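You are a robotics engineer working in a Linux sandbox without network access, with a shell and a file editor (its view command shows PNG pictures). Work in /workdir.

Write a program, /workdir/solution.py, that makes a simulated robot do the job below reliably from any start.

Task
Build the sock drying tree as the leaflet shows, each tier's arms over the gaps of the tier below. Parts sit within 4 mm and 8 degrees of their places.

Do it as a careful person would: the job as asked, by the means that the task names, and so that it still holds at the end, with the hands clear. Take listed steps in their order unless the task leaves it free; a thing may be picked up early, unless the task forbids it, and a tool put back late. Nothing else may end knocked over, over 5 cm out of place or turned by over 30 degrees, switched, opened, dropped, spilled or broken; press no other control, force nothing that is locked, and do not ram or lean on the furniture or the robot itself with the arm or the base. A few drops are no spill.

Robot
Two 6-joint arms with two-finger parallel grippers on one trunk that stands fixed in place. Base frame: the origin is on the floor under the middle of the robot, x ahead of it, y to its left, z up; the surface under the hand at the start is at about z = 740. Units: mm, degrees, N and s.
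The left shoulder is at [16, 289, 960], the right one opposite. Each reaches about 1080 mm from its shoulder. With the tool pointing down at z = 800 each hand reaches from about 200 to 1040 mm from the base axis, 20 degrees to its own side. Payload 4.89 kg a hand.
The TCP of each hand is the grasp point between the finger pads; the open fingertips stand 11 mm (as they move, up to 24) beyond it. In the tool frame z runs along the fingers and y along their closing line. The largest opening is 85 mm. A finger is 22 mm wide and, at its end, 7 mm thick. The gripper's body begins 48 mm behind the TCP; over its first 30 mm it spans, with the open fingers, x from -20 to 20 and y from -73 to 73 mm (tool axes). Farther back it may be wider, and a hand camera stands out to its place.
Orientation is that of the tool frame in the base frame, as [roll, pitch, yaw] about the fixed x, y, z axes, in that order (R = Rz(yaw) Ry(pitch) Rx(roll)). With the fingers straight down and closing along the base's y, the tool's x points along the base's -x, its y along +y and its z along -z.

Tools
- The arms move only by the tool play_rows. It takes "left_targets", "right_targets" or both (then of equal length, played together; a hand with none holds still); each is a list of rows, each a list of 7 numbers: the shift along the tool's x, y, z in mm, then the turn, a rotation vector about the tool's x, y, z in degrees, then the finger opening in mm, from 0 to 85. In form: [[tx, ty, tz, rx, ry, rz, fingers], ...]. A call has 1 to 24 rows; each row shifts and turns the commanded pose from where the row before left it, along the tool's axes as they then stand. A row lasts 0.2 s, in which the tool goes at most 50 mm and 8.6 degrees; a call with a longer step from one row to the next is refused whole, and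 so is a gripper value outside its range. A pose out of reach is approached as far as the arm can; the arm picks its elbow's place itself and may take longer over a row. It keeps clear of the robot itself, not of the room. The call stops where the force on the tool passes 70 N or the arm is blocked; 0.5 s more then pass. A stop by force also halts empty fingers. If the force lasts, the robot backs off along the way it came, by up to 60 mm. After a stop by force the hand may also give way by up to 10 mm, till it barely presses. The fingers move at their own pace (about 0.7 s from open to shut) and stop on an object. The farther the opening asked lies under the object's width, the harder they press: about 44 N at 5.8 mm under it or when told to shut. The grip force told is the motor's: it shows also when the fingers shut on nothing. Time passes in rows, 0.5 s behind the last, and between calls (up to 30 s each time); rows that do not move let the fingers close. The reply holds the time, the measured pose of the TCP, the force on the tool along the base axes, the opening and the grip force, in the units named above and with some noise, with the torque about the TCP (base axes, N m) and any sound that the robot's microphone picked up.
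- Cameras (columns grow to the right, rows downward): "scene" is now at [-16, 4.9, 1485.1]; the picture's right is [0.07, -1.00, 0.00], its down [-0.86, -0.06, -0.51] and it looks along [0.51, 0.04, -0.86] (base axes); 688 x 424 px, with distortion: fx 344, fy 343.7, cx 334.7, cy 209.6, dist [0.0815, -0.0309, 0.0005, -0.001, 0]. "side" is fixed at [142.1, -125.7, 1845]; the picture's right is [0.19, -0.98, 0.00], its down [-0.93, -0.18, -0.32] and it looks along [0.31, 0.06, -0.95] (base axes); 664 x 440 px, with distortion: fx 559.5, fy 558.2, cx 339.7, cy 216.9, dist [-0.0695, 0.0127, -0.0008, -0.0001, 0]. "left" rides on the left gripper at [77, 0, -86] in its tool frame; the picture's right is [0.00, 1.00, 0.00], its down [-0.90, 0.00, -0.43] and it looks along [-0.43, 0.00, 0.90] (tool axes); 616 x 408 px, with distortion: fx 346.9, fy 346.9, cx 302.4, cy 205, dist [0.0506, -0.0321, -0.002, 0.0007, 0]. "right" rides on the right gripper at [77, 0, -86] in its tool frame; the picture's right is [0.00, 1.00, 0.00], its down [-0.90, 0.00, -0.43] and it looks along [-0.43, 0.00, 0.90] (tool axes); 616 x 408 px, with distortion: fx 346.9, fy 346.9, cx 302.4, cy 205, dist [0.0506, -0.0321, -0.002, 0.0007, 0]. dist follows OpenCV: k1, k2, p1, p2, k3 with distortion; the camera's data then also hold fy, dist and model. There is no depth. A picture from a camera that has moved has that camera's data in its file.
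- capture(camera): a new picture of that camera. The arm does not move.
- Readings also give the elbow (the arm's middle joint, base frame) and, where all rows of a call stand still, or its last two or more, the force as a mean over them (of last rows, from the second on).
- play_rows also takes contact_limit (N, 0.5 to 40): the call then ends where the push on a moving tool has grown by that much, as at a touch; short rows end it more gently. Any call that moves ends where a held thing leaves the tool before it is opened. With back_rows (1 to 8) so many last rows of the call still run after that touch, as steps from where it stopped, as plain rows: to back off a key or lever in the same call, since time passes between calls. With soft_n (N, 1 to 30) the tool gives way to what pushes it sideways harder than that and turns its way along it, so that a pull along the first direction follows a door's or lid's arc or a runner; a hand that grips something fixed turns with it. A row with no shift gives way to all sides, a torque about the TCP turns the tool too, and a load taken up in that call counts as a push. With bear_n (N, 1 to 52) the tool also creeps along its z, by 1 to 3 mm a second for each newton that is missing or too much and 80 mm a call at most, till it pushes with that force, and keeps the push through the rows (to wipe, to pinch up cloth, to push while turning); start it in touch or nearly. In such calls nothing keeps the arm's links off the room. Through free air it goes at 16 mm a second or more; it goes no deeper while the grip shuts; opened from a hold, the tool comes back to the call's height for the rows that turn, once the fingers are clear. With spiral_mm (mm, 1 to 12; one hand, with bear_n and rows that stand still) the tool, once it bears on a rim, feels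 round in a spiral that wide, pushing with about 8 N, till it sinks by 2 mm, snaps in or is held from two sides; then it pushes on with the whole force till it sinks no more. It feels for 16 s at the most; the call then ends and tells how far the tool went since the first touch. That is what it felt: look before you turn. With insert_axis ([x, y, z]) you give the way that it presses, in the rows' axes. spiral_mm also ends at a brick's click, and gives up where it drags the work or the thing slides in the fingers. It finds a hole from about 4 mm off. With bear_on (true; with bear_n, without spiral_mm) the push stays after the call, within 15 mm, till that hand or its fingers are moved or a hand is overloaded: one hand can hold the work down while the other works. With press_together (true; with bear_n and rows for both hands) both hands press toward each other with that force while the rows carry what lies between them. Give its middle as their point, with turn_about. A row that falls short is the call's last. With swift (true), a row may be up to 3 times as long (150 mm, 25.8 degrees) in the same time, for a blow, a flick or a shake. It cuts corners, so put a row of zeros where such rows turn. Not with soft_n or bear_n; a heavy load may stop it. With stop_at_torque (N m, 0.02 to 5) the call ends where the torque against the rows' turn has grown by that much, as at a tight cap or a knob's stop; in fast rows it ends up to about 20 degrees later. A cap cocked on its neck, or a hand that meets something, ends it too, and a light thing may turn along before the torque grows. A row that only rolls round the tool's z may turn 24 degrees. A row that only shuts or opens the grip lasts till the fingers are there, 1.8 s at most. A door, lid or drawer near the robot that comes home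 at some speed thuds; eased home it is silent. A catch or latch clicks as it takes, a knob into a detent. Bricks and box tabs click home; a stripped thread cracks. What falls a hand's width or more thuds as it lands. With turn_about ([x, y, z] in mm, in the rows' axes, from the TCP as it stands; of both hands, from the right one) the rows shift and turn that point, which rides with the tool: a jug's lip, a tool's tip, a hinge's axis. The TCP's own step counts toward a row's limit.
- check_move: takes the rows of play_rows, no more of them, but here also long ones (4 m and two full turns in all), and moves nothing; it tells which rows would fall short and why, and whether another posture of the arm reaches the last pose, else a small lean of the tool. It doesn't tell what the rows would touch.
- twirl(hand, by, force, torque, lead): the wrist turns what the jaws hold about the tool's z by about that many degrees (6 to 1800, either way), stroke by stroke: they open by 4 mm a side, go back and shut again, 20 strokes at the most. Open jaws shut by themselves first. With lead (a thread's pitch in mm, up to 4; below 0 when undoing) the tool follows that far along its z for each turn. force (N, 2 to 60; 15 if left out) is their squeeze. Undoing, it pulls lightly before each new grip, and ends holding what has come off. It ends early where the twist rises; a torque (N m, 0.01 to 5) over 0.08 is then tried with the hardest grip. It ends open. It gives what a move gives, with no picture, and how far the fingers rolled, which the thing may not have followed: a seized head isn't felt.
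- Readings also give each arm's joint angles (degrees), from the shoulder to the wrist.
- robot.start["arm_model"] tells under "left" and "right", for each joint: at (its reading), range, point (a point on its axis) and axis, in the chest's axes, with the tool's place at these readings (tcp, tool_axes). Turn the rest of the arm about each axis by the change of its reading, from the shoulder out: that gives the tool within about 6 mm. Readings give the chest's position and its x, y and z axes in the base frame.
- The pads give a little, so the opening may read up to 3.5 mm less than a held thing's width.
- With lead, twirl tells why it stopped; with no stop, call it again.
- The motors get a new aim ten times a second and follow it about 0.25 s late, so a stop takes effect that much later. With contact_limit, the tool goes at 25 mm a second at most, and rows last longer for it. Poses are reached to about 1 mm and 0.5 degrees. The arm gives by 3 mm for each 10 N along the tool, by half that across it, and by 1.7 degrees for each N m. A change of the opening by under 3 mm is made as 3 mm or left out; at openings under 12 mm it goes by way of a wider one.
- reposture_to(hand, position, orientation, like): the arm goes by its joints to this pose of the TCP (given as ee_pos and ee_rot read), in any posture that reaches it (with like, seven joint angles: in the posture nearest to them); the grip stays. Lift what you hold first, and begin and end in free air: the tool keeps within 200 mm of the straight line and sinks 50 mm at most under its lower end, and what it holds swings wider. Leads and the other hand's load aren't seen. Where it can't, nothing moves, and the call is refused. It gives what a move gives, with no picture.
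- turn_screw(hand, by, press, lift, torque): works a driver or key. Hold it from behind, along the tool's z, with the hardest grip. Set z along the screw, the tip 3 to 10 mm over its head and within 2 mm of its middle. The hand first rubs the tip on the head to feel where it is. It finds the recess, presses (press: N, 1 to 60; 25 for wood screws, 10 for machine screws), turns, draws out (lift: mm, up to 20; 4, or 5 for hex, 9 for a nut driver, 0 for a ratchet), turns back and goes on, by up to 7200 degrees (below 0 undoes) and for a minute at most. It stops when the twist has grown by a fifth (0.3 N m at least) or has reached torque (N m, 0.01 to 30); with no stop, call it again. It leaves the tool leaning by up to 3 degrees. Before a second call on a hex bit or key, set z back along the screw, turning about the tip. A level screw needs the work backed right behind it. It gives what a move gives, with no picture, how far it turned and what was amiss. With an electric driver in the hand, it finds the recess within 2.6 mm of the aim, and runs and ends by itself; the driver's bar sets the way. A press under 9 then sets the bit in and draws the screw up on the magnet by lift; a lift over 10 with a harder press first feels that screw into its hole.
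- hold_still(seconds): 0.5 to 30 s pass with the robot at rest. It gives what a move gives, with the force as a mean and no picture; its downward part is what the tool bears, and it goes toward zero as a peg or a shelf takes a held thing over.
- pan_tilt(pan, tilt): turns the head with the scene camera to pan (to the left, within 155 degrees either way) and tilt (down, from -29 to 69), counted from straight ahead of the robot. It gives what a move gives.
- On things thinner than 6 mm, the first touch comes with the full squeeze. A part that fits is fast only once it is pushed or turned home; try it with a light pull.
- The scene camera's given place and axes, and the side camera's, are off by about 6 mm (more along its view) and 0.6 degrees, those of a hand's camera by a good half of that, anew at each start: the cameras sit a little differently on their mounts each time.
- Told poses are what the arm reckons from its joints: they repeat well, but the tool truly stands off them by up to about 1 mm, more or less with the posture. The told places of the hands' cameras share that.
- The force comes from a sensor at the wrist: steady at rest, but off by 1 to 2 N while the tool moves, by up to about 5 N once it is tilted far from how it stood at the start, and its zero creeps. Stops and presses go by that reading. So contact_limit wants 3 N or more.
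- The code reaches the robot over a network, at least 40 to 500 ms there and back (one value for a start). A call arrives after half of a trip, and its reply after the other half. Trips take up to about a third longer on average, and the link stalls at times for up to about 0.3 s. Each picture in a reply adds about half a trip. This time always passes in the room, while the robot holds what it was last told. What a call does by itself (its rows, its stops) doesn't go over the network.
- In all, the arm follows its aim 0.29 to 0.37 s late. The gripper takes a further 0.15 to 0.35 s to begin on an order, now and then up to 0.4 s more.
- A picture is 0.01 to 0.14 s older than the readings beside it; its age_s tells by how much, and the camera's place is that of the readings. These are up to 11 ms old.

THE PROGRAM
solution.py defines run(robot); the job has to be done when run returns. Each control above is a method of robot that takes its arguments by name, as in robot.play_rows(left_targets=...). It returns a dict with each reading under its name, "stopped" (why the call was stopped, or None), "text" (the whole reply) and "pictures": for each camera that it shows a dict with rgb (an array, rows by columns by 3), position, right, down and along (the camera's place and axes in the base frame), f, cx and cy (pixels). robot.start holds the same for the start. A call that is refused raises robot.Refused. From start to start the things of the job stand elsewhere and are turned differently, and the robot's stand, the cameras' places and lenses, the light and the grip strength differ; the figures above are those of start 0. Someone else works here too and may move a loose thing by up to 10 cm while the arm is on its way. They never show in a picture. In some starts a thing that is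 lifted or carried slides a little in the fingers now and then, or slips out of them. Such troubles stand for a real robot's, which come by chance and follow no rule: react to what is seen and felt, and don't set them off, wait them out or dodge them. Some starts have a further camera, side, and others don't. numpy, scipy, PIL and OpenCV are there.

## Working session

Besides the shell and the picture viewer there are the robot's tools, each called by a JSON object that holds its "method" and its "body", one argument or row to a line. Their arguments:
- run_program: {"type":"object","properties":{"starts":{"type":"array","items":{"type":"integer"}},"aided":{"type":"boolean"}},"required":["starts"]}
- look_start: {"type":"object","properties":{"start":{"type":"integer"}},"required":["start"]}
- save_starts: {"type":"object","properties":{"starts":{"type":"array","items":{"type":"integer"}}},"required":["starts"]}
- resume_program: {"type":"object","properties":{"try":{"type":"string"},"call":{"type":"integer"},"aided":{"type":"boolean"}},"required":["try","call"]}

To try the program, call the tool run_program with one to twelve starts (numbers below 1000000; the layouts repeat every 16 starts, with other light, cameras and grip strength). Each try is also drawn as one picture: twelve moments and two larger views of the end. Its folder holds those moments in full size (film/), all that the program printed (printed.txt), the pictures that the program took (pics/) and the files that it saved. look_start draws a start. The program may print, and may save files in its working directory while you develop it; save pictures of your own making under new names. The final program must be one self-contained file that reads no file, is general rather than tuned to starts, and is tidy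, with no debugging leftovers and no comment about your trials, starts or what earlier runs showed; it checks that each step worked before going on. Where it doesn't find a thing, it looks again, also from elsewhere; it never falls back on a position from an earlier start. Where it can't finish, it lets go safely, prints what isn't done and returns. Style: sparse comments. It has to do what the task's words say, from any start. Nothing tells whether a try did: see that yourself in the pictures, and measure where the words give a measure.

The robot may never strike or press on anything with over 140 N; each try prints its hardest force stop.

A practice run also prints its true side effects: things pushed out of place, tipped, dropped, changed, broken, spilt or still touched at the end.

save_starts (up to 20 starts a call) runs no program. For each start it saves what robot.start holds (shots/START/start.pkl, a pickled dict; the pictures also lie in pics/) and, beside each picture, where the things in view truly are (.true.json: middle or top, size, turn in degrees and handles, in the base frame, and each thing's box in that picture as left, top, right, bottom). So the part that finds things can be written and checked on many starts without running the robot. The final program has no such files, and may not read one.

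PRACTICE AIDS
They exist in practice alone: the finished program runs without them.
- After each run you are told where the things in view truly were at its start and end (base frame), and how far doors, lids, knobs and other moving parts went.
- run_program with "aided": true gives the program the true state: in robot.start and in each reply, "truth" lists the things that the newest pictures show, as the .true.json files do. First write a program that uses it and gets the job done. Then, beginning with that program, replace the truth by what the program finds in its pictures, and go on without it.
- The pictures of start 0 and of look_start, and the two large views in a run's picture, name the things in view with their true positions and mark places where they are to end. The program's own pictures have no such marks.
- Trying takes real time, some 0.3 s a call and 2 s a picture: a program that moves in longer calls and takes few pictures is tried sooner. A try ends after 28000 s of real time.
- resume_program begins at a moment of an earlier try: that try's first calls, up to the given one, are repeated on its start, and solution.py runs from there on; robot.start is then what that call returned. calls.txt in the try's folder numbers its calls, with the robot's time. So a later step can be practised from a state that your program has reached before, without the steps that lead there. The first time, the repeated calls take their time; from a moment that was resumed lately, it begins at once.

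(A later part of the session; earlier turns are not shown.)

```bash
cd /workdir/dev; cat a_vision.py
```

```text
"""Builds the sock drying tree: foot, three stems with three arms each, finial.

Parts are located by fitting edge models to pictures of the hand cameras. Poses are 4x4 matrices
in the base frame; units are mm, degrees and N.
"""
from contextlib import suppress
from copy import copy

import cv2
import numpy as np
from scipy.spatial.transform import Rotation

X, Y, Z = np.eye(3)
RANDOM = np.random.default_rng(0)


# ---------------------------------------------------------------- geometry

def unit(v):
    v = np.asarray(v, float)
    return v / (np.linalg.norm(v, axis=-1, keepdims=True) + 1e-12)


def pose(p=(0, 0, 0), R=np.eye(3)):
    T = np.eye(4)
    T[:3, :3], T[:3, 3] = R, p
    return T


def rotation(vector):
    return Rotation.from_rotvec(vector, degrees=True).as_matrix()


def rotvec(R):
    return Rotation.from_matrix(R).as_rotvec(degrees=True)


def turn(axis, angle):
    return pose(R=rotation(np.asarray(axis, float) * angle))


def frame(p, z, x):
    z = unit(z)
    y = unit(np.cross(z, x))
    return pose(p, np.c_[np.cross(y, z), y, z])


def inverse(T):
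    return pose(-T[:3, :3].T @ T[:3, 3], T[:3, :3].T)


def apply(T, points):
    return np.asarray(points) @ T[:3, :3].T + T[:3, 3]


def heading(angle):
    return np.array([np.cos(np.radians(angle)), np.sin(np.radians(angle)), 0.0])


def bearing(v):
    return np.degrees(np.arctan2(v[1], v[0]))


def wrap(angle, period=360.0):
    return (angle + period / 2) % period - period / 2


def angle_between(a, b):
    return np.degrees(np.arccos(np.clip(unit(a) @ unit(b), -1, 1)))


def distance(A, B):
    return np.linalg.norm(A[:3, 3] - B[:3, 3])


def nudged(T, step, about):
    """T after a shift and turn (6 numbers) given in the frame `about`."""
    return about @ pose(step[:3], rotation(step[3:])) @ inverse(about) @ T


# ---------------------------------------------------------------- shapes

class Shape:
    """A part made of turned bodies: its solid, and edge samples with the normals of both faces."""

    def __init__(self, name, tint):
        self.name, self.tint = name, tint
        self.bodies = []
        self.edges = np.zeros((0, 4, 3))
        self.crease = np.zeros(0, bool)
        self.solid = np.zeros(0, bool)
        self.size = 0.0

    def turned(self, profile, at=np.eye(4), sides=48, creases=(), hole=False, gap=2.0, bore=-np.inf):
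        """Adds the (radius, height) profile revolved about the z axis of `at`."""
        profile = np.array(profile, float)
        run = np.diff(profile, axis=0)
        normal = unit(np.c_[run[:, 1], -run[:, 0]])
        pitch = 360 / sides
        stretch = 1 / np.cos(np.radians(pitch / 2))
        rows = []
        for j, (r, h) in enumerate(profile[:-1]):
            def face(i, angle):
                return normal[i, 0] * heading(angle) + normal[i, 1] * Z

            if j and r and run[j - 1, 0] * run[j, 1] > run[j - 1, 1] * run[j, 0]:
                count = max(12, int(2 * np.pi * r / gap))
                for angle in (np.arange(count) + 0.5) * 360 / count:
                    flat = angle - wrap(angle, pitch) if sides < 12 else angle
                    point = r / np.cos(np.radians(angle - flat)) * heading(angle) + h * Z
                    rows.append(([point, heading(flat + 90), face(j - 1, flat), face(j, flat)], j in creases))
            count = int(np.linalg.norm(run[j]) / gap) if run[j, 1] and not hole else 0
            for angle in np.arange(sides) * pitch:
                out = stretch * heading(angle + pitch / 2)
                for s in (np.arange(count) + 0.5) / max(count, 1):
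                    point = (r + s * run[j, 0]) * out + (h + s * run[j, 1]) * Z
                    along = unit(run[j, 0] * out + run[j, 1] * Z)
                    rows.append(([point, along, face(j, angle), face(j, angle + pitch)], False))
        edges = np.array([row[0] for row in rows]) @ at[:3, :3].T
        edges[:, 0] += at[:3, 3]
        self.edges = np.concatenate([self.edges, edges])
        self.size = np.linalg.norm(self.edges[:, 0], axis=1).max() + 3
        self.crease = np.r_[self.crease, [row[1] for row in rows]]
        self.solid = np.r_[self.solid, [not hole] * len(rows)]
        if not hole:
            wall = profile[profile[:, 0] > 0]
            self.bodies.append((inverse(at), np.maximum.accumulate(wall[:, 1]), wall[:, 0], bore))
        return self

    def without(self, low, high):
        """The same part with no edge samples between these heights."""
        rest = copy(self)
        keep = (self.edges[:, 0, 2] < low) | (self.edges[:, 0, 2] > high)
        rest.edges, rest.crease, rest.solid = self.edges[keep], self.crease[keep], self.solid[keep]
        return rest

    def contains(self, points, margin=0.0):
        inside = np.zeros(points.shape[:-1], bool)
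        for local, heights, radii, bore in self.bodies:
            q = apply(local, points)
            r = np.hypot(q[..., 0], q[..., 1]) - margin
            near = (r < radii.max()) & (r + 2 * margin > bore)
            near &= (q[..., 2] > heights[0] - margin) & (q[..., 2] < heights[-1] + margin)
            inside[near] |= r[near] < np.interp(q[..., 2][near], heights, radii)
        return inside


class Boxes:
    def __init__(self, boxes):
        self.boxes = np.array(boxes, float)
        self.size = np.linalg.norm(abs(self.boxes).max(1), axis=1).max()

    def contains(self, points, margin=0.0):
        inside = np.zeros(points.shape[:-1], bool)
        for low, high in self.boxes:
            inside |= ((points > low - margin) & (points < high + margin)).all(-1)
        return inside

    def corners(self):
        return self.surface(1e3)

    def surface(self, gap=4.0):
        points = []
        for low, high in self.boxes:
            axes = [np.linspace(a, b, int((b - a) / gap) + 2) for a, b in zip(low, high)]
            grid = np.stack(np.meshgrid(*axes), -1).reshape(-1, 3)
            points.append(grid[((grid == low) | (grid == high)).any(1)])
        return np.concatenate(points)


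def fingertip(opening):
    """How far the fingertips stand beyond the TCP."""
    return np.interp(opening, [0, 15, 30, 45, 60, 75, 85], [24.4, 24.3, 23.5, 21.8, 19, 14.8, 11])


def gripper(opening):
    half, tip = opening / 2, fingertip(opening)
    boxes = [[(-20, -45, -80), (20, 45, -46)], [(-38, -38, -190), (38, 38, -76)],
             [(-60, -20, -108), (-36, 20, -66)], [(36, -16, -116), (100, 16, -88)]]
    for low, high in [[(-8, half, tip - 3), (8, half + 7, tip)],
                      [(-11, half, tip - 38), (11, half + 7, tip - 3)],
                      [(-8, half + 7, tip - 45), (8, half + 12, tip - 6)],
                      [(-15, half + 3, tip - 58), (15, half + 30, tip - 38)],
                      [(-19, 0, -70), (19, min(half + 50, 73), tip - 58)]]:
        boxes += [[low, high], [(low[0], -high[1], low[2]), (high[0], -low[1], high[2])]]
    return Boxes(boxes)


# A part's origin is the point that meets the mouth of its socket; z points out of the socket.
# The foot's origin is the mouth of its hub. x is normal to a flat of the hexagon.
HUB_HEIGHT = 36.0
STEM_PITCH = 60.0
TUBES = [turn(Z, 120 * k) @ pose((36, 0, 31)) @ turn(Y, 45) for k in range(3)]
HEX_MOUTH = [(12, 0), (9.15, 0), (7.55, -1.6), (7.55, -6)]

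FOOT = (Shape('foot', 'white')
        .turned([(20, -16), (20, 0), (0, 0)], creases=(1,), gap=3.0)
        .turned([(87, -36), (92, -18), (0, -18)], gap=4.0, bore=84)
        .turned(HEX_MOUTH, sides=6, creases=(2,), hole=True, gap=1.0))

SOCKET = Shape('socket', 'white').turned(HEX_MOUTH, sides=6, creases=(2,), hole=True, gap=0.7)

STEM = (Shape('stem', 'green')
        .turned([(0, 0), (14, 0), (14, STEM_PITCH), (0, STEM_PITCH)], creases=(2,))
        .turned([(0, -18), (6.3, -18), (7.2, -17), (7.2, 0), (0, 0)], sides=6)
        .turned(HEX_MOUTH, pose(STEM_PITCH * Z), sides=6, creases=(2,), hole=True, gap=1.5))
for tube in TUBES:
    STEM.turned([(9.5, -32), (9.5, 0), (0, 0)], tube, creases=(1,))
    STEM.turned([(9, 0), (7.7, 0), (6.25, -1.4), (6.25, -6)], tube, creases=(2,), hole=True)

ARM_PROFILE = [(0, -24), (5.2, -24), (6, -23.2), (6, 94), (9, 97.5), (9, 103), (6, 106.5), (0, 108)]
ARM = Shape('arm', 'wood').turned(ARM_PROFILE)
ARM_ENDS = Shape('arm', 'wood').turned(ARM_PROFILE, gap=0.8).without(-22, 93)

FINIAL_HEAD = [(14, 0), (14, 4), (9, 8), (13.5, 14), (15, 18), (15, 22), (12.8, 26.5), (9, 29), (0, 32)]
FINIAL = Shape('finial', 'wood').turned([(0, -12), (6.4, -12), (7.2, -11), (7.2, 0), *FINIAL_HEAD])
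CUP_PROFILE = [(19, -12), (19, 0), (0, 0)]
CUP = Shape('cup', 'wood').turned(CUP_PROFILE)
FINIAL_IN_CUP = Shape('finial', 'wood').turned([(0, 0), *FINIAL_HEAD]).turned(CUP_PROFILE)

LEAFLET = Boxes([[(0.36 * z - 20, -225, z), (210, 225, z + 56)] for z in range(0, 280, 56)])


# ---------------------------------------------------------------- pictures

def ramp(value, low, high):
    return np.clip((value - low) / (high - low), 0, 1)


def sample(image, uv):
    flat = uv.reshape(-1, 2).astype(np.float32)
    padded = np.concatenate([flat, np.zeros((-len(flat) % 512, 2), np.float32)]).reshape(-1, 512, 2)
    values = cv2.remap(image, padded, None, cv2.INTER_LINEAR, borderMode=cv2.BORDER_REPLICATE)
    return values.reshape((-1,) + image.shape[2:])[:len(flat)].reshape(uv.shape[:-1] + image.shape[2:])


class View:
    """One picture with its camera's pose and the things that may stand in front of the parts."""

    def __init__(self, picture, mount=np.eye(4), balance=(1, 1, 1), screens=()):
        self.told = frame(picture['position'], picture['along'], picture['right'])
        self.pose = self.told @ mount
        self.focal = np.array([picture['f'], picture.get('fy', picture['f'])])
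        self.centre = np.array([picture['cx'], picture['cy']])
        self.dist = np.array(picture.get('dist', np.zeros(5)), float)
        self.screens = list(screens)
        self.rgb = cv2.GaussianBlur(picture['rgb'].astype(np.float32), (0, 0), 0.7) * np.float32(balance)
        self.size = np.array(self.rgb.shape[1::-1])
        self.level = np.log(self.rgb + 25)
        self.vivid = self.rgb + 3 * cv2.GaussianBlur(self.rgb - self.rgb.mean(2, keepdims=True), (0, 0), 0.5)
        r, g, b = cv2.split(cv2.GaussianBlur(self.rgb, (0, 0), 0.8) + 4)
        self.tints = {
            'green': ramp((g - r) / g, 0.10, 0.22) * ramp((g - b) / g, 0.0, 0.08),
            'wood': ramp((r - b) / r, 0.14, 0.28) * ramp((r - g) / r, -0.02, 0.04) * ramp(r, 25, 50),
            'white': ramp(b / r, 0.72, 0.85) * ramp(b, 70, 110)}

    @property
    def eye(self):
        return self.pose[:3, 3]

    def pixels(self, points):
        q = (points - self.eye) @ self.pose[:3, :3]
        x, y = (np.clip(q[..., i] / np.maximum(q[..., 2], 1), -1.7, 1.7) for i in (0, 1))
        k1, k2, p1, p2, k3 = self.dist
        r2 = np.minimum(x * x + y * y, 2.5)
        k = 1 + r2 * (k1 + r2 * (k2 + r2 * k3))
        return self.centre + self.focal * np.stack([x * k + 2 * p1 * x * y + p2 * (r2 + 2 * x * x),
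                                                    y * k + p1 * (r2 + 2 * y * y) + 2 * p2 * x * y], -1)

    def shows(self, uv, border=4):
        return ((uv > border) & (uv < self.size - 1 - border)).all(-1)

    def outline(self, shape, T, others=()):
        """Visible edge points, their outward normals in the picture, and which are silhouettes."""
        edges = shape.edges
        to_eye = apply(inverse(T), self.eye) - edges[:, 0]
        a, b = ((edges[:, i] * to_eye).sum(1) > 0 for i in (2, 3))
        keep = (a != b) | (a & b & shape.crease)
        edges, rim = edges[keep] @ T[:3, :3].T, ((a != b) & shape.solid)[keep]
        points = edges[:, 0] + T[:3, 3]
        uv = self.pixels(points)
        reach = unit(self.eye - points)[:, None] * np.geomspace(3, 260, 70)[:, None]
        before, behind = points[:, None] + reach, points[:, None] - reach
        before = np.where(((before - self.eye) @ self.pose[:3, 2] > 30)[..., None], before, before[:, :1])
        seen = self.shows(uv) & ~shape.contains(apply(inverse(T), before), -0.4).any(1)
        for other, at in [*others, *self.screens]:
            margin = 1.0 if isinstance(other, Boxes) else -0.2
            seen[seen] = ~other.contains(apply(inverse(at), before[seen]), margin).any(1)
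            if other is shape is ARM:
                seen[seen] = ~other.contains(apply(inverse(at), behind[seen]), 2.5).any(1)
        along = self.pixels(points + edges[:, 1]) - uv
        length = np.linalg.norm(along, axis=1)
        normals = unit(along)[:, ::-1] * (1, -1)
        normals *= np.sign(((self.pixels(points + edges[:, 2] + edges[:, 3]) - uv) * normals).sum(1) + 1e-9)[:, None]
        seen &= length > 0.3 * self.focal[0] / np.linalg.norm(points - self.eye, axis=1)
        return points[seen], normals[seen], rim[seen]

    def nearest_edges(self, uv, normals, reach):
        """Offset to the strongest edge along each normal, and a 0..1 measure of its strength."""
        steps = np.arange(-reach - 0.5, reach + 0.51, 0.5)
        line = uv[:, None] + steps[:, None] * normals[:, None]
        side = (normals[:, ::-1] * (1, -1))[:, None]
        colour = sum(sample(self.vivid, line + k * side) for k in (-1, 0, 1)) / 3
        slope = np.linalg.norm(colour[:, 2:] - colour[:, :-2], axis=2)
        steps = steps[1:-1]
        peaks = (slope[:, 1:-1] >= slope[:, :-2]) & (slope[:, 1:-1] > slope[:, 2:])
        best = (slope[:, 1:-1] * peaks / (1 + (steps[1:-1] / reach * 1.5) ** 2)).argmax(1) + 1
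        rows = np.arange(len(uv))
        before, top, after = (slope[rows, best + k] for k in (-1, 0, 1))
        offset = steps[best] + 0.25 * np.clip((after - before) / (2 * top - before - after + 1e-6), -1, 1)
        relative = top / (colour[rows, best + 1].mean(1) + 40)
        return offset, peaks.any(1) * relative ** 2 / (relative ** 2 + 0.06 ** 2)

    def likeness(self, tint, uv, normals, rim, width):
        """How much each pixel looks like an edge of a part of that tint, from 0 to 1."""
        inner, outer = uv - width * normals, uv + width * normals
        contrast = np.linalg.norm(sample(self.level, inner) - sample(self.level, outer), axis=-1)
        a, b = sample(self.tints[tint], inner), sample(self.tints[tint], outer)
        return np.where(rim, a * (1 - 0.3 * b), np.maximum(a, b)) * contrast / (contrast + 0.15) * self.shows(uv)


class Guess:
    """A part's supposed pose, and how far it may shift and turn along the axes of `about`."""

    def __init__(self, shape, T, spread, about=None):
        self.shape, self.pose, self.spread = shape, T, np.array(spread, float)
        self.about = pose(T[:3, 3]) if about is None else about
        self.prior = T
        self.fit = 0.0
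        self.support = 0

    def drift(self):
        D = inverse(self.about) @ self.pose @ inverse(self.prior) @ self.about
        return np.r_[D[:3, 3], rotvec(D[:3, :3])]

    def pivot(self):
        return pose(apply(self.pose @ inverse(self.prior), self.about[:3, 3]), self.about[:3, :3])


def in_front(guess, guesses, standing):
    return [(g.shape, g.pose) for g in guesses if g is not guess] + list(standing)


def search(views, guess, others=(), count=1500):
    """Moves the guess to the pose within its spread that matches the pictures best."""
    steps, spread = np.zeros((1, 6)), guess.spread.copy()
    about, start = guess.pivot(), guess.pose
    for width in (3.0, 2.2, 1.6, 1.1, 0.8):
        lead = nudged(start, steps[0], about)
        trials = steps[RANDOM.integers(len(steps), size=count)] + RANDOM.normal(size=(count, 6)) * spread
        trials[:len(steps)] = steps
        turns = rotation(trials[:, 3:]) @ rotation(steps[0, 3:]).T
        score, total = np.zeros(count), 1e-6
        for view in views:
            points, normals, rim = view.outline(guess.shape, lead, others)
            if len(points) < 5:
                continue
            some = np.unique(np.linspace(0, len(points) - 1, 130).astype(int))
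            local = apply(inverse(about), points[some]) - steps[0, :3]
            moved = apply(about, local @ turns.transpose(0, 2, 1) + trials[:, None, :3])
            pixels = max(1.3, width * view.focal[0] / np.linalg.norm(points.mean(0) - view.eye))
            score += len(points) * view.likeness(guess.shape.tint, view.pixels(moved), normals[some], rim[some],
                                                 pixels).mean(1)
            total += len(points)
        score = score / total - 0.003 * ((trials / guess.spread) ** 2).sum(1)
        steps = trials[np.argsort(-score)[:25]]
        spread *= 0.45
    guess.pose = nudged(start, steps[0], about)
    return guess


def twist_rows(gradient, points, about):
    R = about[:3, :3]
    return np.c_[gradient @ R, np.radians(np.cross(points - about[:3, 3], gradient)) @ R]


def refine(views, guesses, standing=(), slack=(0.6, 0.1), mount_slack=None, reaches=(4, 3, 2, 1.5, 1.5)):
    """Fits all guesses to all views at once. Each camera may be off by `slack` (mm, degrees), and
    all of them together by `mount_slack`, whose share is returned. Shading makes a round part look
    slimmer, so each silhouette may also swell or shrink by some pixels."""
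    pairs = [(i, j) for i in range(len(guesses)) for j in range(len(views))]
    spreads = np.concatenate([g.spread for g in guesses] + [np.repeat(slack, 3)] * len(views)
                             + [np.repeat(mount_slack or (1e-3, 1e-3), 3), np.full(len(pairs), 0.7)])
    offsets, swells = np.zeros((len(views) + 1, 6)), np.zeros(len(pairs))
    origins = [view.pose for view in views]
    for reach in reaches:
        blocks, misses, weights, owners = [np.zeros((0, len(spreads)))], [[]], [[]], [[]]
        for k, (i, j) in enumerate(pairs):
            guess, view = guesses[i], views[j]
            points, normals, rim = view.outline(guess.shape, guess.pose, in_front(guess, guesses, standing))
            if len(points) < 5:
                continue
            uv = view.pixels(points)
            miss, strength = view.nearest_edges(uv + swells[k] * rim[:, None] * normals, normals, reach)
            gradient = np.stack([((view.pixels(points + 0.1 * e) - uv) * normals).sum(1) / 0.1 for e in np.eye(3)], 1)
            block = np.zeros((len(points), len(guesses) + len(offsets), 6))
            block[:, i] = twist_rows(gradient, points, guess.pivot())
            block[:, len(guesses) + j] = block[:, -1] = -twist_rows(gradient, points, view.pose)
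            blocks.append(np.c_[block.reshape(len(points), -1), np.outer(rim, np.eye(len(pairs))[k])])
            misses.append(miss)
            weights.append(strength)
            owners.append([i] * len(points))
        J, miss, strength, owner = (np.concatenate(a) for a in (blocks, misses, weights, owners))
        state = np.concatenate([g.drift() for g in guesses] + [offsets.ravel(), swells])
        step = np.zeros(len(spreads))
        for scale in reach * np.array([0.6, 0.45, 0.35, 0.3]):
            w = strength / (1 + ((miss - J @ step) / scale) ** 2) ** 2 / 0.6 ** 2
            step = np.linalg.solve(J.T @ (J * w[:, None]) + np.diag(spreads ** -2.0),
                                   J.T @ (w * miss) - state / spreads ** 2)
        agrees = (abs(miss - J @ step) < 0.8) * strength
        swells += step[-len(pairs):]
        step = step[:-len(pairs)].reshape(-1, 6)
        for i, guess in enumerate(guesses):
            guess.pose = nudged(guess.pose, step[i], guess.pivot())
            guess.support = int((owner == i).sum())
            guess.fit = agrees[owner == i].sum() / max(guess.support, 20)
        offsets += step[len(guesses):]
        for view, origin, offset in zip(views, origins, offsets[:-1] + offsets[-1]):
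            view.pose = origin @ pose(offset[:3], rotation(offset[3:]))
    for view, origin in zip(views, origins):
        view.fitted, view.pose = view.pose, origin
    return pose(offsets[-1, :3], rotation(offsets[-1, 3:]))
```

```bash
cd /workdir/dev; cat b_find.py c_motion.py
```

```text
# ---------------------------------------------------------------- spotting parts

TABLE_BOX = ((150, -650), (850, 650))


class Plan:
    """A picture redrawn as the level plane at height z, seen from above."""

    def __init__(self, view, z, cell, box=TABLE_BOX):
        self.z, self.cell, self.low = z, cell, np.array(box[0], float)
        xs, ys = (np.arange(a, b, cell) for a, b in zip(*box))
        points = np.stack([*np.meshgrid(xs, ys, indexing='ij'), np.full((len(xs), len(ys)), z)], -1)
        self.uv = view.pixels(points).astype(np.float32)
        self.seen = view.shows(self.uv) & ((points - view.eye) @ view.pose[:3, 2] > 0)

    def of(self, image):
        return cv2.remap(image, self.uv, None, cv2.INTER_LINEAR) * self.seen

    def beside(self, image, way):
        """The image as it is that far off each place."""
        move = np.c_[np.eye(2), -way[1::-1] / self.cell]
        return cv2.warpAffine(image, move, image.shape[1::-1], borderMode=cv2.BORDER_REPLICATE)

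    def step(self, image, inner, outer):
        """How far the image falls from the inner offset to the outer one, at most 1."""
        return np.clip((self.beside(image, inner) - self.beside(image, outer)) / 0.35, -0.3, 1)

    def ring(self, image, inner, outer, sector=None):
        n = int(outer / self.cell) + 1
        x, y = np.mgrid[-n:n + 1, -n:n + 1] * self.cell
        kernel = (np.hypot(x, y) >= inner) & (np.hypot(x, y) <= outer)
        if sector is not None:
            kernel &= abs(wrap(np.degrees(np.arctan2(y, x)) - sector)) < 23
        return cv2.filter2D(image, -1, np.float32(kernel / kernel.sum()), borderType=cv2.BORDER_CONSTANT)

    def along(self, image, angle, length):
        n = int(length / 2 / self.cell)
        kernel = np.zeros((2 * n + 1, 2 * n + 1), np.float32)
        np.add.at(kernel, tuple(np.rint(n + np.outer(heading(angle)[:2], np.linspace(-n, n, 6 * n))).astype(int)), 1)
        return cv2.filter2D(np.float32(image), -1, kernel / kernel.sum(), borderType=cv2.BORDER_CONSTANT)

    def peaks(self, score, least, apart, most=12):
        score, found = score.copy(), []
        while len(found) < most and score.max() > least:
            i, j = np.unravel_index(score.argmax(), score.shape)
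            found.append((np.r_[self.low + self.cell * np.array([i, j]), self.z], (i, j)))
            cv2.circle(score, (int(j), int(i)), int(apart / self.cell), 0, -1)
        return found


def table_edge(view, table, foot):
    """The y at which the wooden top ends on the right; a wall with fittings stands beyond it."""
    plan = Plan(view, table, 4.0, ((foot[0] - 100, foot[1] - 850), (foot[0] + 450, foot[1] - 430)))
    yellow = plan.of(view.level[..., 0] - view.level[..., 2])
    step = np.convolve(np.median(yellow[:, 6:] - yellow[:, :-6], 0), np.ones(5) / 5, 'same')
    return plan.low[1] + plan.cell * (step.argmax() + 3) if step.max() > 0.08 else foot[1] - 560


def spot_leaflet(view, table, foot):
    """The middle of the leaflet's lower edge behind the foot, with x pointing away from its face."""
    plan = Plan(view, table, 4.0, (foot[:2] + (60, -420), foot[:2] + (520, 420)))
    blue = plan.of(view.level[..., 2] * 2 - view.level[..., 0])
    best, found = 0.0, pose((foot[0] + 250, foot[1], table))
    for angle in range(-24, 25, 3):
        behind, before = (plan.beside(blue, side * heading(angle)) for side in (8, -8))
        score = plan.along(np.clip(behind - before, -0.1, 0.25), angle + 90, 420)
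        if score.max() > max(best, 0.1):
            best, found = score.max(), pose(plan.peaks(score, 0, 0, 1)[0][0]) @ turn(Z, angle)
    return found


def spot_foot(view, table):
    """Pale discs of the foot's size, best first."""
    plan = Plan(view, table + 18, 3.0)
    blue = plan.of(view.level[..., 2] * 2 - view.level[..., 0])
    steps = [plan.ring(blue, 80, 89, a) - plan.ring(blue, 96, 106, a) for a in range(0, 360, 45)]
    score = np.clip(steps, -0.3, 0.3).mean(0) / 0.3 * plan.ring(plan.of(view.tints['white']), 30, 85)
    return [pose((*p[:2], table + HUB_HEIGHT)) for p, _ in plan.peaks(score, 0.3, 100, 3)]


def spot_green(view, z, box):
    plan = Plan(view, z, 2.5, box)
    green = plan.of(view.tints['green'])
    return [pose(p) for p, _ in plan.peaks(plan.ring(green, 0, 30) - 0.5 * plan.ring(green, 55, 70), 0.25, 50)]


def wood_plan(view, z, box):
    """A plan with its wooden places and their yellowness, which falls at shadows and at other things."""
    plan = Plan(view, z, 2.0, box)
    yellow = np.log(np.maximum(cv2.GaussianBlur(view.rgb[..., 0] - view.rgb[..., 2], (0, 0), 0.6), 0) + 12)
    wood = plan.of(view.tints['wood']) * cv2.erode(np.uint8(plan.seen), np.ones((15, 15)))
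    return plan, wood, cv2.GaussianBlur(plan.of(yellow), (0, 0), 0.7)


def spot_knobs(view, z, box):
    """Round wooden things of the finial's size, best first."""
    plan, wood, yellow = wood_plan(view, z, box)
    rim = [np.max([plan.step(yellow, 8 * heading(a), r * heading(a)) for r in (15, 19, 24)], 0) for a in range(0, 360, 30)]
    score = np.sort(rim, 0)[:10].mean(0) * plan.ring(wood, 0, 12) ** 2
    return [pose(p) for p, _ in plan.peaks(score, 0.3, 28, 6)]


def spot_bars(view, z, box):
    """Wooden bars of an arm's size, best first: their middles, with z along them."""
    plan, wood, yellow = wood_plan(view, z, box)
    best, angles = np.zeros_like(wood), np.zeros_like(wood)
    for angle in range(0, 180, 2):
        ridge = wood * np.minimum(*(plan.step(yellow, 0 * X, side * heading(angle + 90)) for side in (-8, 8)))
        ahead = plan.along(ridge, angle, 44)
        thirds = [plan.beside(ahead, s * heading(angle)) for s in (-90, -44, 0, 44, 90)]
        score = np.mean(thirds[1:4], 0) - 0.3 * np.maximum(np.maximum(thirds[0], thirds[4]), 0)
        angles[score > best] = angle
        best = np.maximum(best, score)
    bars = []
    while len(bars) < 12 and best.max() > 0.4:
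        middle, (i, j) = plan.peaks(best, 0, 0, 1)[0]
        bars.append(frame(middle, heading(angles[i, j]), Z))
        ends = [np.array([j, i]) + side * heading(angles[i, j])[1::-1] * 100 / plan.cell for side in (-1, 1)]
        cv2.line(best, *(tuple(map(int, end)) for end in ends), 0, 9)
    return bars


# ---------------------------------------------------------------- loose parts

GOOD_FIT = 0.55
HOLD_AT = {STEM: 48.0, ARM: 42.0, FINIAL: 20.0}
MIDDLE = {STEM: 28.0, ARM: 42.0, FINIAL: 20.0}
STORED_AT = {STEM: 23.0, ARM: 22.0, FINIAL: 17.7}


def middle(shape, T):
    return apply(T, MIDDLE[shape] * Z)


def lowest(shape, T):
    return apply(T, shape.edges[:, 0])[:, 2].min()


def end_for_end(T):
    return T @ pose(2 * MIDDLE[ARM] * Z) @ turn(X, 180)


def green_rests(views, centre, count=6):
    """Unlike poses about the centre in which a stem lies on green in all views."""
    points = STEM.edges[STEM.crease | (STEM.edges[:, 0, 2] < -16), 0][::5] - MIDDLE[STEM] * Z
    turns = Rotation.from_quat(RANDOM.normal(size=(6000, 4))).as_matrix()
    places = centre + RANDOM.normal(size=(6000, 3)) * (4, 4, 6)
    for play in (1.0, 0.7, 0.5, 0.0):
        moved = points @ turns.transpose(0, 2, 1) + places[:, None]
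        order = np.argsort(-sum(sample(view.tints['green'], view.pixels(moved)).mean(1) for view in views))
        turns, places = (np.concatenate([a[order[:200]]] * 15) for a in (turns, places))
        turns[200:] = rotation(RANDOM.normal(size=(2800, 3)) * 10 * play) @ turns[200:]
        places[200:] += RANDOM.normal(size=(2800, 3)) * 4 * play
    rests, thirds = [], rotation(np.outer((0, 120, 240), Z))
    for R, p in zip(turns[:200], places):
        if all(np.linalg.norm(rotvec(T[:3, :3].T @ R @ thirds), axis=1).min() > 25 for T in rests):
            rests.append(pose(p, R) @ pose(-MIDDLE[STEM] * Z))
    return rests[:count]


class Finder:
    """Finds loose parts, stored or astray, in pictures."""

    def __init__(self, table, tree):
        self.table, self.tree = table, tree

    def marks(self, view, shape, box=TABLE_BOX):
        spot, height = {STEM: (spot_green, 45), ARM: (spot_bars, 20), FINIAL: (spot_knobs, 30)}[shape]
        return spot(view, self.table + height, box)

    def stored(self, shape, T):
        """T set true at the height of its rack or cup if it is nearly so, else None."""
        axis = unit(T[:3, 2] * (1, 1, 0)) if shape is ARM else Z
        true = frame(middle(shape, T) - MIDDLE[shape] * axis, axis, T[:3, 0] + 1e-6 * T[:3, 1])
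        rise = self.table + STORED_AT[shape] - true[2, 3]
        return pose(rise * Z) @ true if abs(rise) < 3 and angle_between(axis, T[:3, 2]) < 3 else None

    def rests(self, views, shape, mark):
        """Poses in which a part at the mark may rest, the likeliest first, with the tilt that each allows."""
        def at(height, R):
            eye = views[0].eye
            p = eye + (mark[:3, 3] - eye) * (self.table + height - eye[2]) / (mark[2, 3] - eye[2])
            return pose(p, R[:3, :3]) @ pose(-MIDDLE[shape] * Z)

        if shape is ARM:
            yield at(20, mark), 4
            yield at(14, mark), 9
            yield at(30, mark), 14
            return
        for yaw in range(0, 120 if shape is STEM else 1, 30):
            yield at(STORED_AT[shape] + MIDDLE[shape], turn(Z, yaw)), 1.5
        if shape is STEM:
            for T in green_rests(views, middle(STEM, at(30, mark))):
                yield T, 6
        else:
            for yaw in range(0, 360, 45):
                yield at(17, turn(Z, yaw) @ turn(Y, 88)), 6
            yield at(14, turn(X, 180)), 3

    def fit(self, views, shape, T, spread, about, along):
        """Fits the part near T. An arm must also show its ends, which are sought `along` mm to both sides."""
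        cupped = shape is not ARM and self.stored(shape, T) is not None
        model, cups = (FINIAL_IN_CUP, 0) if cupped and shape is FINIAL else (shape, cupped)
        trials = [Guess(model, T, spread, about) for _ in range(2)]
        search(views, trials[1], self.tree + [(CUP, T)] * cups, 600)
        for trial in trials:
            refine(views, [trial], self.tree + [(CUP, trial.pose)] * cups)
        guess = max(trials, key=lambda g: g.fit)
        if shape is not ARM or guess.fit < GOOD_FIT:
            return guess
        trials = [Guess(ARM_ENDS, P, (0.3, 0.3, along, 0.1, 0.1, 0.1), P) for P in (guess.pose, end_for_end(guess.pose))]
        for trial in trials:
            refine(views, [search(views, trial, self.tree, 150)], self.tree, slack=(0.3, 0.05), reaches=(2, 1.5))
        ends = max(trials, key=lambda g: g.fit)
        guess = Guess(ARM, ends.pose, np.minimum(spread, 2), about)
        refine(views, [guess], self.tree)
        guess.fit = min(guess.fit, ends.fit + 0.14)
        return guess

    def best_at(self, views, shape, mark):
        best = None
        for T, tilt in self.rests(views, shape, mark):
            centre = middle(shape, T)
            spread = (3, 3, 7, tilt, tilt, 2) if shape is ARM else (4, 4, 4, tilt, tilt, 14)
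            guess = self.fit(views, shape, T, spread, frame(centre, views[0].eye - centre, X), 8.0)
            best = guess if best is None or guess.fit > best.fit else best
            if best.fit > (0.65 if shape is FINIAL else 0.76):
                break
        return best

    def parts(self, views, shape, marks):
        """Poses of the parts at these marks that both views show whole."""
        found = []
        for guess in sorted((self.best_at(views, shape, mark) for mark in marks), key=lambda g: -g.fit):
            points = apply(guess.pose, shape.edges[::10, 0])
            whole = all(view.shows(view.pixels(points)).all() for view in views)
            known = any(other.contains(apply(inverse(T), points), 1).mean() > 0.3
                        for other, T in self.tree + [(shape, T) for T in found])
            if guess.fit > GOOD_FIT + 0.05 and whole and not known:
                true = self.stored(shape, guess.pose)
                found.append(guess.pose if true is None else true)
        return found[:1] if shape is FINIAL else found

    def again(self, view, shape, T):
        """The part's pose from close by, or None if it is no longer at T."""
        spread = (3, 3, 0.8, 0.5, 0.5, 7 if shape is STEM else 1.5)
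        guess = self.fit([view], shape, T, spread, pose(apply(T, HOLD_AT[shape] * Z)), 1.5)
        if guess.fit < GOOD_FIT or guess.pose[:3, 2] @ T[:3, 2] < 0:
            return None
        return guess.pose if shape is STEM else frame(guess.pose[:3, 3], guess.pose[:3, 2], T[:3, 0])


# ---------------------------------------------------------------- hands

SLACK = np.array([4, 4, 3, 4, 4, 9])


class Trouble(Exception):
    """A step did not work; the part is looked for and tried again."""


def blend(A, B, s):
    return pose(A[:3, 3] + s * (B[:3, 3] - A[:3, 3]), A[:3, :3] @ rotation(s * rotvec(A[:3, :3].T @ B[:3, :3])))


def twist(A, B):
    return np.linalg.norm(rotvec(A[:3, :3].T @ B[:3, :3]))


def line(A, B, step=35.0, swing=7.5):
    count = int(max(distance(A, B) / step, twist(A, B) / swing)) + 1
    return [blend(A, B, (k + 1) / count) for k in range(count)]


def shifted(T, way):
    return pose(way) @ T


def raised(T, height):
    return shifted(T, height * Z)


def upward(tool):
    """The way up that leaves a part midway between the open fingers."""
    return unit(Z - tool[2, 1] * tool[:3, 1])


class Hand:
    def __init__(self, robot, name):
        self.robot, self.name = robot, name
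        self.side = 1 if name == 'left' else -1
        model = robot.start['arm_model'][name]
        self.used = [i for i, axis in enumerate(model['axis']) if any(axis)]
        chest = pose(robot.start['chest position'], np.array(robot.start['chest axes']).T)
        self.home = np.array(model['at'])[self.used]
        self.limits = np.array(model['range'])[self.used]
        self.hinges = apply(chest, model['point'])[self.used]
        self.axes = unit(np.array(model['axis'])[self.used] @ chest[:3, :3].T)
        self.home_tool = chest @ frame(model['tcp'], model['tool_axes'][2], model['tool_axes'][0])
        self.read(robot.start)
        self.aim, self.opening = self.pose, min(self.width, 85.0)
        self.lens = inverse(self.pose) @ View(robot.start['pictures'][name]).told
        self.mount, self.balance = np.eye(4), np.ones(3)
        self.load = None
        self.wall = -np.inf

    def read(self, reply):
        def value(key):
            return np.array(reply[f'{self.name}_{key}'], float)

        self.pose = pose(value('ee_pos'), Rotation.from_euler('xyz', value('ee_rot'), degrees=True).as_matrix())
        self.joints = value('joint angles')[self.used]
        self.width = float(value('grip_width'))
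        self.force = value('mean force' if f'{self.name}_mean force' in reply else 'contact_force')

    def forward(self, joints):
        """Tool pose, joint points and joint axes at these joint angles."""
        T, points, axes = np.eye(4), [], []
        for hinge, axis, R in zip(self.hinges, self.axes, rotation(self.axes * (joints - self.home)[:, None])):
            points.append(apply(T, hinge))
            axes.append(T[:3, :3] @ axis)
            T = T @ pose(hinge - R @ hinge, R)
        return T @ self.home_tool, np.array(points), np.array(axes)

    def solve(self, T):
        """Joint angles that reach T in the starting posture with the wrist off the wall, or None."""
        joints = self.home.copy()
        for _ in range(40):
            now, points, axes = self.forward(joints)
            pointing = now[:3, 2]
            miss = np.r_[(T[:3, 3] - now[:3, 3]) / 300, T[:3, 2] - pointing]
            if abs(miss).max() < 1e-3:
                break
            J = np.c_[np.cross(axes, now[:3, 3] - points) / 300, np.cross(axes, pointing)][:5].T
            step = np.degrees(np.linalg.solve(J.T @ J + 1e-4 * np.eye(5), J.T @ miss))
            joints[:5] += step / max(1, abs(step).max() / 20)
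        else:
            return None
        joints[5] = wrap(joints[5] + rotvec(T[:3, :3] @ now[:3, :3].T) @ axes[5])
        fits = (joints > self.limits[:, 0] + SLACK).all() and (joints < self.limits[:, 1] - SLACK).all()
        return joints if fits and 15 < joints[4] < 165 and points[3:, 1].min() > self.wall else None

    def bend(self, T):
        joints = self.solve(T)
        return np.inf if joints is None else joints[2]

    def swing(self, A, B):
        """A straight way from A to B on which the wrist turns the way round that its joints allow."""
        first, last = self.solve(A), self.solve(B)
        first = self.joints if first is None else first
        knots = [A] + [pose(A[:3, 3] + s * (B[:3, 3] - A[:3, 3]), self.forward(first + s * (last - first))[0][:3, :3])
                       for s in (0.25, 0.5, 0.75) if twist(A, B) > 30 or abs(last - first).max() > 90] + [B]
        return [T for a, b in zip(knots, knots[1:]) for T in line(a, b)]

    def rows(self, path):
        steps = [inverse(a) @ b for a, b in zip([self.aim] + path, path)]
        return [[*map(float, D[:3, 3]), *map(float, rotvec(D[:3, :3])), float(self.opening)] for D in steps]

    def can_follow(self, path):
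        knots = [path[i] for i in np.unique(np.linspace(0, len(path) - 1, 24).round().astype(int))]
        try:
            return 'short' not in self.robot.check_move(**{f'{self.name}_targets': self.rows(knots)})['text']
        except self.robot.Refused:
            return False

    def play(self, path, **options):
        """Follows the poses; returns why it stopped early, or None."""
        while path:
            count = int(np.ceil(len(path) / np.ceil(len(path) / 24)))
            part, path = path[:count], path[count:]
            try:
                reply = self.robot.play_rows(**{f'{self.name}_targets': self.rows(part)}, **options)
            except self.robot.Refused as refusal:
                raise Trouble(f'a move of the {self.name} hand was refused: {refusal}') from refusal
            self.read(reply)
            self.aim = self.pose if reply['stopped'] else part[-1]
            if reply['stopped']:
                return reply['stopped']
        return None

    def refresh(self):
        self.read(self.robot.hold_still(seconds=0.5))

    def is_empty(self):
        return self.width < self.load.width - 4

    def check_load(self):
        if self.load and self.is_empty():
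            raise Trouble(f'the {self.load.shape.name} slipped out')

    def follow(self, path):
        """Moves through free air and checks the arrival and the load."""
        goal = path[-1]
        for _ in range(3):
            stopped = self.play(path + [goal])
            self.check_load()
            if stopped:
                raise Trouble(f'the {self.name} hand was stopped: {stopped}')
            if distance(self.pose, goal) < 1.5 and twist(self.pose, goal) < 0.9:
                return
            self.aim = self.pose
            if distance(self.pose, goal) > 25:
                break
            path = line(self.pose, goal, 10)
        if distance(self.pose, goal) > 4:
            raise Trouble(f'the {self.name} hand fell short')

    def move(self, goal, step=35.0):
        self.follow(line(self.aim, goal, step))

    def grip(self, opening):
        self.opening = opening
        self.play([self.aim] * 3)

    def solids(self):
        held = [(self.load.shape, self.pose @ self.load.grip)] if self.load else []
        return [(gripper(self.width), self.pose)] + held


class Load:
    """A part in the fingers: where it was taken from, and its pose in the tool's frame."""

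    def __init__(self, shape, source, tool, width):
        self.shape, self.source, self.width = shape, source, width
        self.grip = inverse(tool) @ source
        self.tries = 0
```

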